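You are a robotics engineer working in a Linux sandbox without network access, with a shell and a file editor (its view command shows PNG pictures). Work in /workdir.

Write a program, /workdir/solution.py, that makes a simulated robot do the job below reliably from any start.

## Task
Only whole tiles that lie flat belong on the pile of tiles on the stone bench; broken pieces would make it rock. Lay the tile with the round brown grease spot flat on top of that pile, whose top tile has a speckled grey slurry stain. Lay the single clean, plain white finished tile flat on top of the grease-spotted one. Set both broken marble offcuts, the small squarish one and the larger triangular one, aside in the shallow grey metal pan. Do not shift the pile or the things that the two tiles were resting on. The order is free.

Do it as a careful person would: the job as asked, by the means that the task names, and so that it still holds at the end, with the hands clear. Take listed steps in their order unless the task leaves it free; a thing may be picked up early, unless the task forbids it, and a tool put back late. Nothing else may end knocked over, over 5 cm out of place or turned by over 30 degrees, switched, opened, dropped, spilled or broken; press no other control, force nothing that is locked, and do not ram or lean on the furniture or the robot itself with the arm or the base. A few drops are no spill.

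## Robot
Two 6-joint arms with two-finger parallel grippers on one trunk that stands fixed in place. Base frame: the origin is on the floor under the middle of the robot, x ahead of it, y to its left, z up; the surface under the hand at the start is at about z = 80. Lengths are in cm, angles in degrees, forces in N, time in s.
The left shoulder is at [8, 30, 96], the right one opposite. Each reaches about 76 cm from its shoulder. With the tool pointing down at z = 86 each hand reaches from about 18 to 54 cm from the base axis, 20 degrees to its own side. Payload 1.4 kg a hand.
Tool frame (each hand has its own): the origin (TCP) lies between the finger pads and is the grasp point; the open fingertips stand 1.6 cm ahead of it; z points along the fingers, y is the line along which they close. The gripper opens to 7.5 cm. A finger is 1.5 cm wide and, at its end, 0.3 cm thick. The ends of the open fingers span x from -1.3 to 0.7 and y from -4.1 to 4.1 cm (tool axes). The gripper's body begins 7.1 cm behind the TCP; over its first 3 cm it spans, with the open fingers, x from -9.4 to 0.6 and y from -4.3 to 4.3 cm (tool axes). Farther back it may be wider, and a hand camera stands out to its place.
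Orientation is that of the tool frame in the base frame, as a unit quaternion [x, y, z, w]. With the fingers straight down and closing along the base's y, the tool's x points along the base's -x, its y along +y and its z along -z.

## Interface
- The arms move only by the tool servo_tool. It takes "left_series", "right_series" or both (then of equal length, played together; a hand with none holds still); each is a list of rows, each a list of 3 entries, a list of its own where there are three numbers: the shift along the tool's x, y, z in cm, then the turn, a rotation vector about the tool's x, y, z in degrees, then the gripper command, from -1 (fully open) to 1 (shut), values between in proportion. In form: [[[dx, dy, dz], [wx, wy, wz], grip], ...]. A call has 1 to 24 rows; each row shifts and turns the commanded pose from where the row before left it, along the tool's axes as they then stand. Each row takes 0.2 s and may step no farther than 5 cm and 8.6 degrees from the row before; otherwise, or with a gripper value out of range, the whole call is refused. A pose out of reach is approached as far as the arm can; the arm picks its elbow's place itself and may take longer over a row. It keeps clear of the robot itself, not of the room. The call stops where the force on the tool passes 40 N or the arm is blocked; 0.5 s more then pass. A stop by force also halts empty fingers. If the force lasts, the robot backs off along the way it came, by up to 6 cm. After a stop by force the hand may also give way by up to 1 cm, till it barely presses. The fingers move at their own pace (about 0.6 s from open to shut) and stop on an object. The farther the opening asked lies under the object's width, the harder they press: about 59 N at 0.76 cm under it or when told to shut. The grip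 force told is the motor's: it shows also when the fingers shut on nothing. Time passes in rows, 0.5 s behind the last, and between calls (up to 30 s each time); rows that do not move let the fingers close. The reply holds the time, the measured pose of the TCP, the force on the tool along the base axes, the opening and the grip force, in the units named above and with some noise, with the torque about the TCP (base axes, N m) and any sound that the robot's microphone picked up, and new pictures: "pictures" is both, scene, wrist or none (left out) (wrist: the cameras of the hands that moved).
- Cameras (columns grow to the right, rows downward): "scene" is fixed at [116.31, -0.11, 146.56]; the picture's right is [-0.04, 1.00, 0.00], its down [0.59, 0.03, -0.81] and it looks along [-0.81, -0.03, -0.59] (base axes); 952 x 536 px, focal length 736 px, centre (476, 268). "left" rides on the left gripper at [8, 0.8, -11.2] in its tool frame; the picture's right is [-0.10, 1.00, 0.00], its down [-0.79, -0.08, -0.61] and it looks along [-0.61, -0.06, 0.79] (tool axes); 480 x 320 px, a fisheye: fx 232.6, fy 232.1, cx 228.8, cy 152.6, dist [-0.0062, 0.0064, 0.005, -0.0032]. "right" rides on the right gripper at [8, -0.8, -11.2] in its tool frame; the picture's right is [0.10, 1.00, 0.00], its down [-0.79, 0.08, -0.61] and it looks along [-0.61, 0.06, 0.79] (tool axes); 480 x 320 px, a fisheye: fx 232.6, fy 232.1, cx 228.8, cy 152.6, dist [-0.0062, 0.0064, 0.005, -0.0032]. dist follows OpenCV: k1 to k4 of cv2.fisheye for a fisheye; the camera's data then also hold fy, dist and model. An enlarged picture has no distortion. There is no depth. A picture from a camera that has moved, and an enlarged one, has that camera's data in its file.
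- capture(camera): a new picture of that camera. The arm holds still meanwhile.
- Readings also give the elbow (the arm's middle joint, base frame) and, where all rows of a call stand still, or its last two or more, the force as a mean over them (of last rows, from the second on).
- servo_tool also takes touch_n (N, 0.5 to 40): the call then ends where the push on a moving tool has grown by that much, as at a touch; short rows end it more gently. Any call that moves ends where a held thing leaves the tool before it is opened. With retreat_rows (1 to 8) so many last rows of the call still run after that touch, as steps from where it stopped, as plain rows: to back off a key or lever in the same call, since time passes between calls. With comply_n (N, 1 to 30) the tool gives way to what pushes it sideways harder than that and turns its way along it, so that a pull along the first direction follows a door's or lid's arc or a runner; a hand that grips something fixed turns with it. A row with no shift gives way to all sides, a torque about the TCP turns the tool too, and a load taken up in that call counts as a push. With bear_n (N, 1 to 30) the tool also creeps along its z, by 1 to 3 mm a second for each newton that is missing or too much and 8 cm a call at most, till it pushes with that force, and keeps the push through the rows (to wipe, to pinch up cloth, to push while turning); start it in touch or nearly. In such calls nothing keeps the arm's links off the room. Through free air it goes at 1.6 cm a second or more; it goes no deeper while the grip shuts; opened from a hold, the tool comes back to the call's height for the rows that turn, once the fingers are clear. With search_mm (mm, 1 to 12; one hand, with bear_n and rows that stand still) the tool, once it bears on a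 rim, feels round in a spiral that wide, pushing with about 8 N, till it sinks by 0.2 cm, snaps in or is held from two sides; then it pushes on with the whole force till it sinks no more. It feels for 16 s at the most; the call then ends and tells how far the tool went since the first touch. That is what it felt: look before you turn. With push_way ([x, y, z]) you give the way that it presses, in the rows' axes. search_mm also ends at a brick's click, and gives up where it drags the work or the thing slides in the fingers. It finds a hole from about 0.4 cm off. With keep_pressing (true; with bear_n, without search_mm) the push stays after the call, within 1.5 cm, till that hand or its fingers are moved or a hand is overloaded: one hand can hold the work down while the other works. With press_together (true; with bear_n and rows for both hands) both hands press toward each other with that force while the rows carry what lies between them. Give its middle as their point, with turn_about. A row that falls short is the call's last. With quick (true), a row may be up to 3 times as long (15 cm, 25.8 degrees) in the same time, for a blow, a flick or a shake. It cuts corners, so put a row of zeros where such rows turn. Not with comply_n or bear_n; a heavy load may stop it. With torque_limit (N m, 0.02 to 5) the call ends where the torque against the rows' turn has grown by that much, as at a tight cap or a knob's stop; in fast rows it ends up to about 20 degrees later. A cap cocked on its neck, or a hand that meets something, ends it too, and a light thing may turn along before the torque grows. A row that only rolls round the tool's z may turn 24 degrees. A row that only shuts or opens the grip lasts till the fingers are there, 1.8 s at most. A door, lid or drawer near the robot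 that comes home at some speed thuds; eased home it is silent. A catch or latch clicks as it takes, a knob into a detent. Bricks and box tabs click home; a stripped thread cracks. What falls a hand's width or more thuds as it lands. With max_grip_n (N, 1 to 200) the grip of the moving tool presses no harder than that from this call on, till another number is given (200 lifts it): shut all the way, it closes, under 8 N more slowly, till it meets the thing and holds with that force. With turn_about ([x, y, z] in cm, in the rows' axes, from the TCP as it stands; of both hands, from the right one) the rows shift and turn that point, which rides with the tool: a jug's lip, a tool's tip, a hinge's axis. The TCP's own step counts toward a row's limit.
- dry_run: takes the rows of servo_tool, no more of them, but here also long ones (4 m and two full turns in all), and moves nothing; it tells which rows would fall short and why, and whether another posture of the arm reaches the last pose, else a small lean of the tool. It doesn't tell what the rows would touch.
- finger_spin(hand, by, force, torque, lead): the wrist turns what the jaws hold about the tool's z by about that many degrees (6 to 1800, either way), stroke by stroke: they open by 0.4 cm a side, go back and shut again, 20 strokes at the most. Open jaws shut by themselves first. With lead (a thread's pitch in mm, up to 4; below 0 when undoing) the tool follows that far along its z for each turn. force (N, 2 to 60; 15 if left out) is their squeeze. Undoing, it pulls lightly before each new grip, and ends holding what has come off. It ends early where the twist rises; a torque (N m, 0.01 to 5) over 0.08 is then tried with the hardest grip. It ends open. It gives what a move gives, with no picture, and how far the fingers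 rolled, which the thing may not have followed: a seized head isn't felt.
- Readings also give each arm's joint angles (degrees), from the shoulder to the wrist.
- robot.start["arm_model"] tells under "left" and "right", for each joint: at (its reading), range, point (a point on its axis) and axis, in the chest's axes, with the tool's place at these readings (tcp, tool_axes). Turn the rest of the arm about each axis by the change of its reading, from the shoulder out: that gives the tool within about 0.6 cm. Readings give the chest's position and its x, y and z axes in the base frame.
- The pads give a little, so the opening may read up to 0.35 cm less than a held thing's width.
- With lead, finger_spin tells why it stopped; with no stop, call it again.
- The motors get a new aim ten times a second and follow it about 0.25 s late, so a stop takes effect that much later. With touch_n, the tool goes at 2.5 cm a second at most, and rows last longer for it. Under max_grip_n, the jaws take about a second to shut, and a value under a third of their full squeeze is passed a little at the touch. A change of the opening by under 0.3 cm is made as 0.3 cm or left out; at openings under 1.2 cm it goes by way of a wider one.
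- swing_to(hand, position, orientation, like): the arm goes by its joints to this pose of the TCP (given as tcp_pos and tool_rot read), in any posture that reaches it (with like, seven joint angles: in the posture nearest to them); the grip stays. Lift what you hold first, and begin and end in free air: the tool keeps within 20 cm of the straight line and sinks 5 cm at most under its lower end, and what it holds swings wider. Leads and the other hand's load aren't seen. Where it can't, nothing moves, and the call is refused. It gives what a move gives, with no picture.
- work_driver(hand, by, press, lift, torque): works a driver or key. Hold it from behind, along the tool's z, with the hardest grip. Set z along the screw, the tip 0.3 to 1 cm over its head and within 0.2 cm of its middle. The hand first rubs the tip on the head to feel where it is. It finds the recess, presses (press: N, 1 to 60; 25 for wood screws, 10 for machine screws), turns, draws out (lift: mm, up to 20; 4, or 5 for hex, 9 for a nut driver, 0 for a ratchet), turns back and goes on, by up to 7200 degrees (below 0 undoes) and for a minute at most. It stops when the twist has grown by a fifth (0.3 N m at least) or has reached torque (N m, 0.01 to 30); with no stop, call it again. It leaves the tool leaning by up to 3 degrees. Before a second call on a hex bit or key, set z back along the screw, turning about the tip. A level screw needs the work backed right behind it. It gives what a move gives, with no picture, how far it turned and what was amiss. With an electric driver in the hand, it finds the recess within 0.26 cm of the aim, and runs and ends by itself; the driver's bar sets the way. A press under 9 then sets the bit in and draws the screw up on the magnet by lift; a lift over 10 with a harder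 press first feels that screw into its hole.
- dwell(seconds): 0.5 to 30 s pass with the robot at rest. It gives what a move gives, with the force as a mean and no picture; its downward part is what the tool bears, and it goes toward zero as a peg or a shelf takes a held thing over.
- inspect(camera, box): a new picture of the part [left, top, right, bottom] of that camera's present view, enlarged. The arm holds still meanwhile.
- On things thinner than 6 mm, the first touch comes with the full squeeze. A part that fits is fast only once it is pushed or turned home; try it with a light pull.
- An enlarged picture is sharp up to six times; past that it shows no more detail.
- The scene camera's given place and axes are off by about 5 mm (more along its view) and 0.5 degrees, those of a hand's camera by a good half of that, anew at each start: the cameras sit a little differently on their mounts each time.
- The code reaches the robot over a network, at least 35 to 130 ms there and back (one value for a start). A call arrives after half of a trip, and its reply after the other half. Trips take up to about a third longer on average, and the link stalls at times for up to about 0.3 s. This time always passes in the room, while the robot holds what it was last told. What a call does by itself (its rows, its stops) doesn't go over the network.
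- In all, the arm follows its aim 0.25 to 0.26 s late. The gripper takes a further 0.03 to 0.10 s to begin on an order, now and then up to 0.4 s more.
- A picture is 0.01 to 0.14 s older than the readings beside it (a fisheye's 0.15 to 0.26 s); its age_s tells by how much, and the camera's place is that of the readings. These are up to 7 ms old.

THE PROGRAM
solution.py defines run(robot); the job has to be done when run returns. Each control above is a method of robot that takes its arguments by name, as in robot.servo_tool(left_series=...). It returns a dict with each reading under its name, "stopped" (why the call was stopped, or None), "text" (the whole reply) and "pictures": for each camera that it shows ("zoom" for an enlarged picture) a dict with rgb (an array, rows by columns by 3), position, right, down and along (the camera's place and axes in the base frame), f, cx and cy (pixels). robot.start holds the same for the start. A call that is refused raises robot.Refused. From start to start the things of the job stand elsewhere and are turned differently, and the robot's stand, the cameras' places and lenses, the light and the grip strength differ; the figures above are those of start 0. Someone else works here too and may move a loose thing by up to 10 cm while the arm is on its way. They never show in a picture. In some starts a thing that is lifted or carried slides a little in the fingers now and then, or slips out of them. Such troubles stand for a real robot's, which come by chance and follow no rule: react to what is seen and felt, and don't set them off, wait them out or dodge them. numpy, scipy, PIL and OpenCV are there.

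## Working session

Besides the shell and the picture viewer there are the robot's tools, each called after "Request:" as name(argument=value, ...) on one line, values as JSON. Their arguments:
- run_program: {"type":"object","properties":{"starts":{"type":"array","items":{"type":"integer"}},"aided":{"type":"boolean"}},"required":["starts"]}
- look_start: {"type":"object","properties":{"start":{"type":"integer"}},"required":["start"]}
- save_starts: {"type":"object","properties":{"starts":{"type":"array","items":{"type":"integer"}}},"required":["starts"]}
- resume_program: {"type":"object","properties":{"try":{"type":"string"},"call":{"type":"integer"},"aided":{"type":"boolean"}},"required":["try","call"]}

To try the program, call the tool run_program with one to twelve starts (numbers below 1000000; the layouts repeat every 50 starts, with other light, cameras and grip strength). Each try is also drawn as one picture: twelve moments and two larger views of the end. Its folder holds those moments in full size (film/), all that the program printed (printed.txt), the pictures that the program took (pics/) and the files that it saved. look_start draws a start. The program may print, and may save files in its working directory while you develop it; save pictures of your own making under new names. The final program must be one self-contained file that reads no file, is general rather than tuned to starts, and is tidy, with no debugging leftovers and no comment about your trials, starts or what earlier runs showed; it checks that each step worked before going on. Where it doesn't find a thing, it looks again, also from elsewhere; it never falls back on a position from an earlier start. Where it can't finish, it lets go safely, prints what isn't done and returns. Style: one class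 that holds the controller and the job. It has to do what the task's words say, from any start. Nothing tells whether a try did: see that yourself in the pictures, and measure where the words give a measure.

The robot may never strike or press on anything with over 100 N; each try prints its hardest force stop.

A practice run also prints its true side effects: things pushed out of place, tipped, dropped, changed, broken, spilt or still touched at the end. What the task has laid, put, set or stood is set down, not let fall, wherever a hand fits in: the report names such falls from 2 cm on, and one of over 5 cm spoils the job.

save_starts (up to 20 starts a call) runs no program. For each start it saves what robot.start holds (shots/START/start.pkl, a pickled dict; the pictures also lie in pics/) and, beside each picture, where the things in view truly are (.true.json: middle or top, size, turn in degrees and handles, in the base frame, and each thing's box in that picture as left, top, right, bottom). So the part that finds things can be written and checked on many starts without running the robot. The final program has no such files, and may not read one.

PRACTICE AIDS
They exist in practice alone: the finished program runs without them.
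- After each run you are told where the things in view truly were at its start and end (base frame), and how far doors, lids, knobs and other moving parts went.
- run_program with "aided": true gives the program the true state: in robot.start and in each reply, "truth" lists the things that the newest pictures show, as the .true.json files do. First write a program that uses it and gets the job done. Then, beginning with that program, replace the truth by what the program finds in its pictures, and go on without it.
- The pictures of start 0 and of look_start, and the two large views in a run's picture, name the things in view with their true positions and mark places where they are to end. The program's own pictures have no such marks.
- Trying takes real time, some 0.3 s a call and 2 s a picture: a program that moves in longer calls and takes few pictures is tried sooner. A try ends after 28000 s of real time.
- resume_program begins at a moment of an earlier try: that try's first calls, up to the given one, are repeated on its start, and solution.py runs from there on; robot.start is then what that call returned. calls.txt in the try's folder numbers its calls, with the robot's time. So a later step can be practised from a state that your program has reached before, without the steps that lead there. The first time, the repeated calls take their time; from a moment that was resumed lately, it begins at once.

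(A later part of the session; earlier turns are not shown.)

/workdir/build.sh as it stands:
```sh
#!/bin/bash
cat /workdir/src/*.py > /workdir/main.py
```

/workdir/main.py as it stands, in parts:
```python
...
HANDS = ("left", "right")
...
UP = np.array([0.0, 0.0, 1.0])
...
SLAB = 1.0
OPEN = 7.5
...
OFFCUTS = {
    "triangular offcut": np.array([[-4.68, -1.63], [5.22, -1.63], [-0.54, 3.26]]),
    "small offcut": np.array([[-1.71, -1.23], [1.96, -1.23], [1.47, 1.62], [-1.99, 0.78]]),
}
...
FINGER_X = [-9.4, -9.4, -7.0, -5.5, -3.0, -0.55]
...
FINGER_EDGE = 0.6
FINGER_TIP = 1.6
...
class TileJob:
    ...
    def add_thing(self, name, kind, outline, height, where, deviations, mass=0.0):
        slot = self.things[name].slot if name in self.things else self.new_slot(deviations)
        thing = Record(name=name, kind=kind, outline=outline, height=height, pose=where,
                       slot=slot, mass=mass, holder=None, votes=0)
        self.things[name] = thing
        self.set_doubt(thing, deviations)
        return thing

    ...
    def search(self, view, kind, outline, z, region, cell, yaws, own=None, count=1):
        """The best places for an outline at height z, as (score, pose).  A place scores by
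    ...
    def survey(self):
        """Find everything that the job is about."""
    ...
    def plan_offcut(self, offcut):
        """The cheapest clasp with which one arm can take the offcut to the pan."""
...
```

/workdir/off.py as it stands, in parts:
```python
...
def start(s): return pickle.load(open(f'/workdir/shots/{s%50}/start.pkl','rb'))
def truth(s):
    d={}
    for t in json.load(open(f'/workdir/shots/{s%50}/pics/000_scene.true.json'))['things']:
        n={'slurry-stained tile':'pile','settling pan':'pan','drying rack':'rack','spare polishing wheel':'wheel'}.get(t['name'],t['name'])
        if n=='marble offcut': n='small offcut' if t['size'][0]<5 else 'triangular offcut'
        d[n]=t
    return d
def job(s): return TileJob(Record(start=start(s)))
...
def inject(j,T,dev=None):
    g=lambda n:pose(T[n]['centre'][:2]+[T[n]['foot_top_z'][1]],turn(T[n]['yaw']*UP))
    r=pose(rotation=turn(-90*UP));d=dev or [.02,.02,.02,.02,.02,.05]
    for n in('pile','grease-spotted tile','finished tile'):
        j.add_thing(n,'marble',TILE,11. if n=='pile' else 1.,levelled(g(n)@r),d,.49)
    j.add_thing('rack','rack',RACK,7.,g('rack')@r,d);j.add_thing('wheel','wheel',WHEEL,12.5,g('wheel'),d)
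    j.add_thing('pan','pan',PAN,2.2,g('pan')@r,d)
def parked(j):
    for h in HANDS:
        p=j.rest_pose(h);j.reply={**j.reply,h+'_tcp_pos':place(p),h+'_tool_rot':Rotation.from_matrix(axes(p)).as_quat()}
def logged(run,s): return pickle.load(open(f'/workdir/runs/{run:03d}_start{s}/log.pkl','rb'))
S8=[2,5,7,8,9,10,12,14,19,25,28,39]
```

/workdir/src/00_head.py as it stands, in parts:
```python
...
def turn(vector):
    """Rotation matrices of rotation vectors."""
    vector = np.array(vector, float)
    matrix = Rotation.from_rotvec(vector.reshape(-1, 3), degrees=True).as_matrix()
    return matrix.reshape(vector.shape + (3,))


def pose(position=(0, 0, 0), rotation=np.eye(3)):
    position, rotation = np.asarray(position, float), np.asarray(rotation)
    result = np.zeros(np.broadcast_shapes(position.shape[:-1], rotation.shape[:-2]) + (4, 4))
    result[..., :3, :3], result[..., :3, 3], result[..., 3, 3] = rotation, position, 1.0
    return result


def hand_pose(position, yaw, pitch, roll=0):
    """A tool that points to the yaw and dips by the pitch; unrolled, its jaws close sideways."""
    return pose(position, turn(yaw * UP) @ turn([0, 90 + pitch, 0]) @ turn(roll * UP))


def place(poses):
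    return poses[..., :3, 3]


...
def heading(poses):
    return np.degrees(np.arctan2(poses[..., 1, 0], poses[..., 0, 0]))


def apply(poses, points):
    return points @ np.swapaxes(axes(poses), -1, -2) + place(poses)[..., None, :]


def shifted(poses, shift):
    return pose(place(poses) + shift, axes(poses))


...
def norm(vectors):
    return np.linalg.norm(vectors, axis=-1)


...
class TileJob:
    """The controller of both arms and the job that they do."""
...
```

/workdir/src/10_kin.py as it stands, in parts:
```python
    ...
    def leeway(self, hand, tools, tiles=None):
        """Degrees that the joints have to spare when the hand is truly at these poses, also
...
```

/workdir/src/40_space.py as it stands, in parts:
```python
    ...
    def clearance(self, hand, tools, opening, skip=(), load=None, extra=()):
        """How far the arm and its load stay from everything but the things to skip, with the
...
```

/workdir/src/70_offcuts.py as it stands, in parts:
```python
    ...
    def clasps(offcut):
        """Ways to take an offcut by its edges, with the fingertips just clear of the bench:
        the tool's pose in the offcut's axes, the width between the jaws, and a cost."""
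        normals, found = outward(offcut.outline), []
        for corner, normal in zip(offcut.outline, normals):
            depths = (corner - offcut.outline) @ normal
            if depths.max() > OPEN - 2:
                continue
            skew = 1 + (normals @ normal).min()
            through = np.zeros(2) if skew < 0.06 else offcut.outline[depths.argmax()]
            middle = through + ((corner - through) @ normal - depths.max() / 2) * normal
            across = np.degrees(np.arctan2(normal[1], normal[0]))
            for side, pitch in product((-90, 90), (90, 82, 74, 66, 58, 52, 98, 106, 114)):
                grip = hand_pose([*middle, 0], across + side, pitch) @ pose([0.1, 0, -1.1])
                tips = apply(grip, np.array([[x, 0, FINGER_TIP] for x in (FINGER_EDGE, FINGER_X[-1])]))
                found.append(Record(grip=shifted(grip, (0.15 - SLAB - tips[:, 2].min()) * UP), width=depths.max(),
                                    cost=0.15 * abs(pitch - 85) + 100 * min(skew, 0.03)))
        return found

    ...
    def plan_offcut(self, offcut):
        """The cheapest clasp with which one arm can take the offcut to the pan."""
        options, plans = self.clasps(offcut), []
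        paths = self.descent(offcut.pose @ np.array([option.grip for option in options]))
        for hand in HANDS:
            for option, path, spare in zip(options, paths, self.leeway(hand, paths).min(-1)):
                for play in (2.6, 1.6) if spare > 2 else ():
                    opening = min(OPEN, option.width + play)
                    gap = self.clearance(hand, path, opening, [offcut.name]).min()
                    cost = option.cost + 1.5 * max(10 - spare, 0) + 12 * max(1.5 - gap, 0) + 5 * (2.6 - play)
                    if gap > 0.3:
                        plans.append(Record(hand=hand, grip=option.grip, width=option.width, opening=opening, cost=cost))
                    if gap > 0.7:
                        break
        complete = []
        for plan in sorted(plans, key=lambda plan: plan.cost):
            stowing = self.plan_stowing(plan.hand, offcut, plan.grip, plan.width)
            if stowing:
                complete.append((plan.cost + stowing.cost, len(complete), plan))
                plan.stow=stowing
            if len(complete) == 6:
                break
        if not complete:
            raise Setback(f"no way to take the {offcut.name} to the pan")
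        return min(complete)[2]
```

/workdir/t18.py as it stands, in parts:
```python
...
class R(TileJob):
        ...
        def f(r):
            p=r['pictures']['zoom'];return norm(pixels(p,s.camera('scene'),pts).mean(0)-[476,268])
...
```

```bash
cd /workdir; cat > t20.py <<'EOF'
from off import *
class J(TileJob):
    def plan_stowing(s,*a):
        s.n+=1;return super().plan_stowing(*a)
for s in (0,14,18,25,30,1,7,6,24,33,23):
  for gone in (0,1):
    out=''
    for yaw in range(0,180,15):
        j=J(Record(start=start(s)));T=truth(s);inject(j,T);parked(j);j.n=0
        if gone:
            del j.things['finished tile'];del j.things['grease-spotted tile'];j.things['pile'].pose[2,3]+=2;j.things['pile'].height+=2
        n='small offcut';t=j.add_thing(n,'marble',OFFCUTS[n],1.,pose(T[n]['centre'][:2]+[81],turn(yaw*UP)),[.1]*6,.05)
        try: p=j.plan_offcut(t);out+=' %s%2.0f'%(p.hand[0],p.cost)
        except Setback: out+=' S%-2d'%j.n if j.n else ' ---'
    print('%2d'%s,gone,np.array(T['pile']['centre'][:2]),place(t.pose)[:2],T[n]['yaw'],out,flush=True)
EOF
timeout 560 python t20.py
cat > t21.py <<'EOF'
exec(open('t18.py').read().split('for s in S8')[0])
for s in S8[:5]:
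    st,log=logged(8,s);j=R(Record(start=st));j.log=log;T=truth(s);j.survey()
    print(s,[(n,round((heading(j.things[n].pose)-T[n]['yaw'])%360),(T[n]['centre'][:2]-place(j.things[n].pose)[:2])@j.things[n].pose[:2,:2]) for n in OFFCUTS if n in j.things])
EOF
timeout 300 python t21.py
```

```text
 0 0 [59.  5.] [47.3 15.8] 153.0  l20 l17 l15 l15 l14 l17 l24 l17 r14 l13 l16 l16
 0 1 [59.  5.] [47.3 15.8] 153.0  l14 l13 l13 l13 l13 l14 l16 l12 l11 l11 l10 l13
14 0 [59.  5.] [51.2 15.4] 156.0  --- --- --- --- --- --- --- --- --- --- --- ---
14 1 [59.  5.] [51.2 15.4] 156.0  --- l14 l16 --- --- --- l21 l17 l17 --- --- ---
18 0 [59.  0.] [51.5 10.2] 69.0  --- --- --- --- --- --- --- --- --- --- --- ---
18 1 [59.  0.] [51.5 10.2] 69.0  --- l14 --- --- --- --- --- l17 l17 --- --- ---
25 0 [64.  5.] [52.8  5. ] -110.0  l21 --- l35 --- --- l23 l24 --- --- --- --- l21
25 1 [64.  5.] [52.8  5. ] -110.0  --- --- --- --- --- --- --- --- --- --- --- ---
30 0 [64.  5.] [52.  17.4] -172.0  --- l24 l17 l16 l17 l19 --- l24 l15 l14 l14 ---
30 1 [64.  5.] [52.  17.4] -172.0  l12 l12 l12 l12 l13 l14 l12 l12 l12 l12 l12 l14
 1 0 [64. 10.] [50.1 19.8] -63.0  l16 l13 l12 l12 l12 l12 l13 l13 l12 l12 l12 l12
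 1 1 [64. 10.] [50.1 19.8] -63.0  l11 l13 l12 l12 l12 l12 l13 l13 l11 l11 l10 l10
 7 0 [59.  5.] [45.1 -3.6] 164.0  r10 r10 r10 r10 l14 r12 r12 r12 r12 r12 r14 r15
 7 1 [59.  5.] [45.1 -3.6] 164.0  r10 r10 r10 r10 l14 r12 r12 r12 r12 r12 r14 r16
 6 0 [59.  0.] [45.3  0.7] 107.0  r11 r17 r11 r11 l14 l13 r13 r12 r14 r14 r14 l16
 6 1 [59.  0.] [45.3  0.7] 107.0  r11 r17 r13 r14 l14 l13 r13 r12 r15 r15 l17 l16
24 0 [64. 10.] [47.7 13.2] 175.0  l11 l11 l12 l12 l12 l11 l11 l12 l12 l11 l10 l10
24 1 [64. 10.] [47.7 13.2] 175.0  l11 l11 l12 l12 l12 l11 l11 l12 l12 l11 l10 l10
33 0 [64. 10.] [49.1 11.1] 134.0  l11 l14 l14 l14 l13 l12 l13 r13 l14 l11 l11 l10
33 1 [64. 10.] [49.1 11.1] 134.0  l11 l14 l14 l13 l13 l12 l13 r13 l14 l11 l11 l10
23 0 [59.  5.] [39.  19.2] 57.0  l11 l12 l11 l11 l12 l12 l12 l12 l12 l12 l11 l11
23 1 [59.  5.] [39.  19.2] 57.0  l11 l12 l11 l11 l12 l12 l11 l11 l12 l11 l11 l11
    [(7, np.float64(0.33), 0.51), (5, np.float64(0.01), -1.0), (5, np.float64(0.12), -0.92)]
2 [('triangular offcut', 1, array([0.22, 1.63])), ('small offcut', 2, array([-0.12, -0.43]))]
    [(7, np.float64(0.35), 0.43), (3, np.float64(0.04), -1.0), (3, np.float64(0.21), -0.99)]
5 [('triangular offcut', 357, array([-0.13,  0.84])), ('small offcut', 358, array([0.34, 0.51]))]
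    [(7, np.float64(0.37), 0.53), (3, np.float64(0.04), -1.0), (3, np.float64(0.22), -0.98)]
7 [('triangular offcut', 358, array([0.86, 0.24])), ('small offcut', 358, array([-0.79,  0.16]))]
    [(7, np.float64(0.05), -1.0), (7, np.float64(0.38), 0.41), (7, np.float64(0.24), -0.98)]
8 [('triangular offcut', 359, array([-0.2,  0.7])), ('small offcut', 2, array([-0.  , -0.81]))]
    [(7, np.float64(0.43), 0.4), (7, np.float64(0.04), -1.0), (7, np.float64(0.25), -0.96)]
9 [('triangular offcut', 3, array([-0.32,  0.69])), ('small offcut', 0, array([-0.8 , -0.45]))]
```

```bash
cd /workdir; python - <<'EOF'
p='src/70_offcuts.py';s=open(p).read()
a=s.index("            skew = 1 +");b=s.index("        return found")
s=s[:a]+'''            parallel = (normals @ normal).min() < -0.94
            through = np.zeros(2) if parallel else offcut.outline[depths.argmax()]
            middle = through + ((corner - through) @ normal - depths.max() / 2) * normal
            across = np.degrees(np.arctan2(normal[1], normal[0]))
            for side, skew, pitch in product((-90, 90), (0, -11, 11, -22, 22) if parallel else (0, -8, 8),
                                             (90, 80, 70, 60, 53, 46, 100, 112)):
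                grip = hand_pose([*middle, 0], across + side + skew, pitch) @ pose([0.1, 0, -1.1])
                tips = apply(grip, np.array([[x, 0, FINGER_TIP] for x in (FINGER_EDGE, FINGER_X[-1])]))
                found.append(Record(grip=shifted(grip, (0.15 - SLAB - tips[:, 2].min()) * UP),
                                    width=depths.max(), slant=0.03 * abs(skew),
                                    cost=0.15 * abs(pitch - 85) + 0.6 * abs(skew)))
'''+s[b:]
a=s.index("        for hand in HANDS:\n            for option, path");b=s.index("        complete = []")
s=s[:a]+'''        for hand, play in product(HANDS, (2.6, 1.6)):
            spares = self.leeway(hand, paths).min(-1)
            for option, path, spare in zip(options, paths, spares):
                if spare > 2:
                    opening = min(OPEN, option.width + option.slant + play)
                    cost = option.cost + 1.5 * max(10 - spare, 0) + 5 * (2.6 - play)
                    plans.append(Record(hand=hand, grip=option.grip, width=option.width, opening=opening,
                                        path=path, cost=cost))
        clear = []
        for plan in sorted(plans, key=lambda plan: plan.cost):
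            gap = self.clearance(plan.hand, plan.path, plan.opening, [offcut.name]).min()
            plan.cost += 12 * max(1.5 - gap, 0)
            clear += [plan] * int(gap > 0.3)
        plans = clear
'''+s[b:]
open(p,'w').write(s)
EOF
./build.sh; sed -i 's/for s in (0,14,18,25,30,1,7,6,24,33,23)/for s in (0,14,18,25,30)/' t20.py; time timeout 560 python t20.py; python -c "
from off import *
j=job(0);print(j.arms['left'].limits)"
```

```text
 0 0 [59.  5.] [47.3 15.8] 153.0  l17 l15 l13 r14 l13 l17 l21 r17 r14 l13 l14 l14
 0 1 [59.  5.] [47.3 15.8] 153.0  l14 l11 l10 l11 l10 l14 l14 l13 l10 l11 l10 l14
14 0 [59.  5.] [51.2 15.4] 156.0  --- --- --- --- --- --- --- --- --- --- --- ---
14 1 [59.  5.] [51.2 15.4] 156.0  l20 l14 l15 l20 l28 l27 l18 l14 l14 l17 l17 l26
18 0 [59.  0.] [51.5 10.2] 69.0  --- --- --- --- --- --- --- --- --- --- --- ---
18 1 [59.  0.] [51.5 10.2] 69.0  l20 l14 l15 l21 l30 l28 l23 l14 l15 l20 l20 l27
25 0 [64.  5.] [52.8  5. ] -110.0  l18 l25 l37 l38 l20 l23 l30 l37 --- l30 l17 l18
25 1 [64.  5.] [52.8  5. ] -110.0  l19 l25 --- --- l30 l23 l31 l38 --- l38 l25 l19
30 0 [64.  5.] [52.  17.4] -172.0  l16 l15 l15 l14 l14 l16 l19 l15 l15 l14 l14 l23
30 1 [64.  5.] [52.  17.4] -172.0  l11 l11 l11 l13 l13 l13 l13 l12 l13 l11 l13 l11
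[[-148.  173.]
 [ -88.  118.]
 [   2.  175.]
 [ -88.   88.]
 [   2.  178.]
 [-118.  118.]]
real	2m36.796s
user	2m33.088s
sys	0m2.794s
```

```bash
cd /workdir; cat > t22.py <<'EOF'
exec(open('t18.py').read().split('for s in S8')[0])
class R2(R):
    def find_loose(s,name,views):
        s.views=views;return TileJob.find_loose(s,name,views)
    def name_tiles(s,v): TileJob.name_tiles(s,v)
for s in S8:
    st,log=logged(8,s);j=R2(Record(start=st));j.log=log;T=truth(s);j.survey()
    m=place(j.things['pile'].pose)-(T['pile']['centre'][:2]+[91])
    out=''
    for v in j.views:
        sc,w=j.search(v,'pan',PAN,BENCH+1.3,WITHIN_REACH,.3,range(0,180,4),j.things['pan'])[0]
        e=place(w)[:2]-T['pan']['centre'][:2]-m[:2]
        out+=' %.2f(%4.1f %4.1f %3.0f)'%(sc,*e,(heading(w)-T['pan']['yaw']+180)%180-90) if norm(e)<4 else ' %.2f(      --     )'%sc
    print('%2d'%s,m.round(1),out,flush=True)
EOF
timeout 570 python t22.py
```

```text
 2 [-0.1 -0.5  0. ]  0.42(      --     ) 0.47(-0.6 -1.0   2) 0.72(-0.3 -0.4  -2) 0.87(-0.0 -0.4  -2) 0.39(      --     ) 0.82(-0.6 -0.1   2) 0.90(-0.6 -0.4   2)
 5 [ 0.2  0.2 -0. ]  0.62( 0.0 -0.4  -2) 0.45(-1.2  0.8  -2) 0.82(-0.6  0.5   2) 0.94(-0.6  0.5   2) 0.37(-0.3 -0.1  -2) 0.90(-0.6 -0.4  -2) 0.94(-0.6 -0.4   2)
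 7 [-0.3 -0.2 -0.4]  0.50(-0.5 -0.3  -1) 0.51(-1.4  1.5   3) 0.80(-1.1  0.6   3) 0.54(-0.5  0.9   3) 0.37(      --     ) 0.46(-0.8  0.0  -1) 0.86(-1.1 -0.3  -1)
 8 [ 0.4 -0.2 -0.6]  0.44(      --     ) 0.39(-0.8  1.0   2) 0.93(-0.8  0.7   2) 0.47(-0.8  1.9   2) 0.38(      --     ) 0.37(      --     ) 0.82(-0.8 -0.5   2)
 9 [ 0.  -0.2 -0.9]  0.69( 1.6  0.4  -2) 0.32(      --     ) 0.31(-1.1  0.7  -2) 0.83(-1.1  1.6   2) 0.37(      --     ) 0.57(-0.8 -0.8   2) 0.87(-1.1 -1.1  -2)
10 [ 0.4  0.1 -0.9]  0.98( 0.3 -1.2   0) 0.37(-0.9  0.6  -4) 0.87(-0.9  0.6   0) 0.94(-0.9  1.2   0) 0.40(      --     ) 0.90(-0.9 -0.6   0) 0.82(-0.9 -0.9   0)
12 [ 0.4 -0.1 -0.3]  0.97(-0.0  0.7   2) 0.36(-0.9  0.4  -2) 0.91(-1.2  0.1  -2) 0.89(-0.9  0.4   2) 0.37(      --     ) 0.50(-0.6 -0.2   2) 0.95(-0.6 -0.5   2)
14 [ 0.5 -0.3 -0.4]  0.55(-0.8 -0.0  -2) 0.74(-0.2  0.9  -2) 0.80(-0.8  0.6   2) 0.95(-0.8  0.6  -2) 0.36(      --     ) 0.77(-1.1 -0.6  -2) 0.95(-0.8 -0.6   2)
19 [ 0.1  0.1 -0.1]  0.66(-0.1  0.2   1) 0.36(      --     ) 0.31(      --     ) 0.84(-0.4  0.5   1) 0.53( 1.4 -0.1   1) 0.63(-0.7 -0.4   1) 0.52(-0.7 -0.1   1)
25 [ 0.3  0.2 -0.2]  0.99(-0.4  0.6   0) 0.92(-1.0  0.3   0) 0.79(-1.0  0.3   0) 0.93(-0.7  0.3   0) 0.36(-0.1 -0.6   0) 0.82(-0.7  0.0   0) 0.92(-0.4 -0.3   0)
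28 [ 0.6 -0.9 -0.9]  0.34(-1.0  0.9   2) 0.50(-0.7  0.9  -2) 0.83(-1.0  0.6  -2) 0.94(-1.0  1.5   2) 0.37(      --     ) 0.70(-1.3 -0.3   2) 0.88(-1.3 -0.9  -2)
39 [-0.3 -0.  -1.1]  0.72( 1.1 -0.7  -1) 0.47(-0.7  1.4  -5) 0.68(-1.3  0.8  -1) 0.76(-1.6  2.0  -1) 0.37(      --     ) 0.60(-1.0 -0.1  -5) 0.96(-1.0 -1.0  -1)
```

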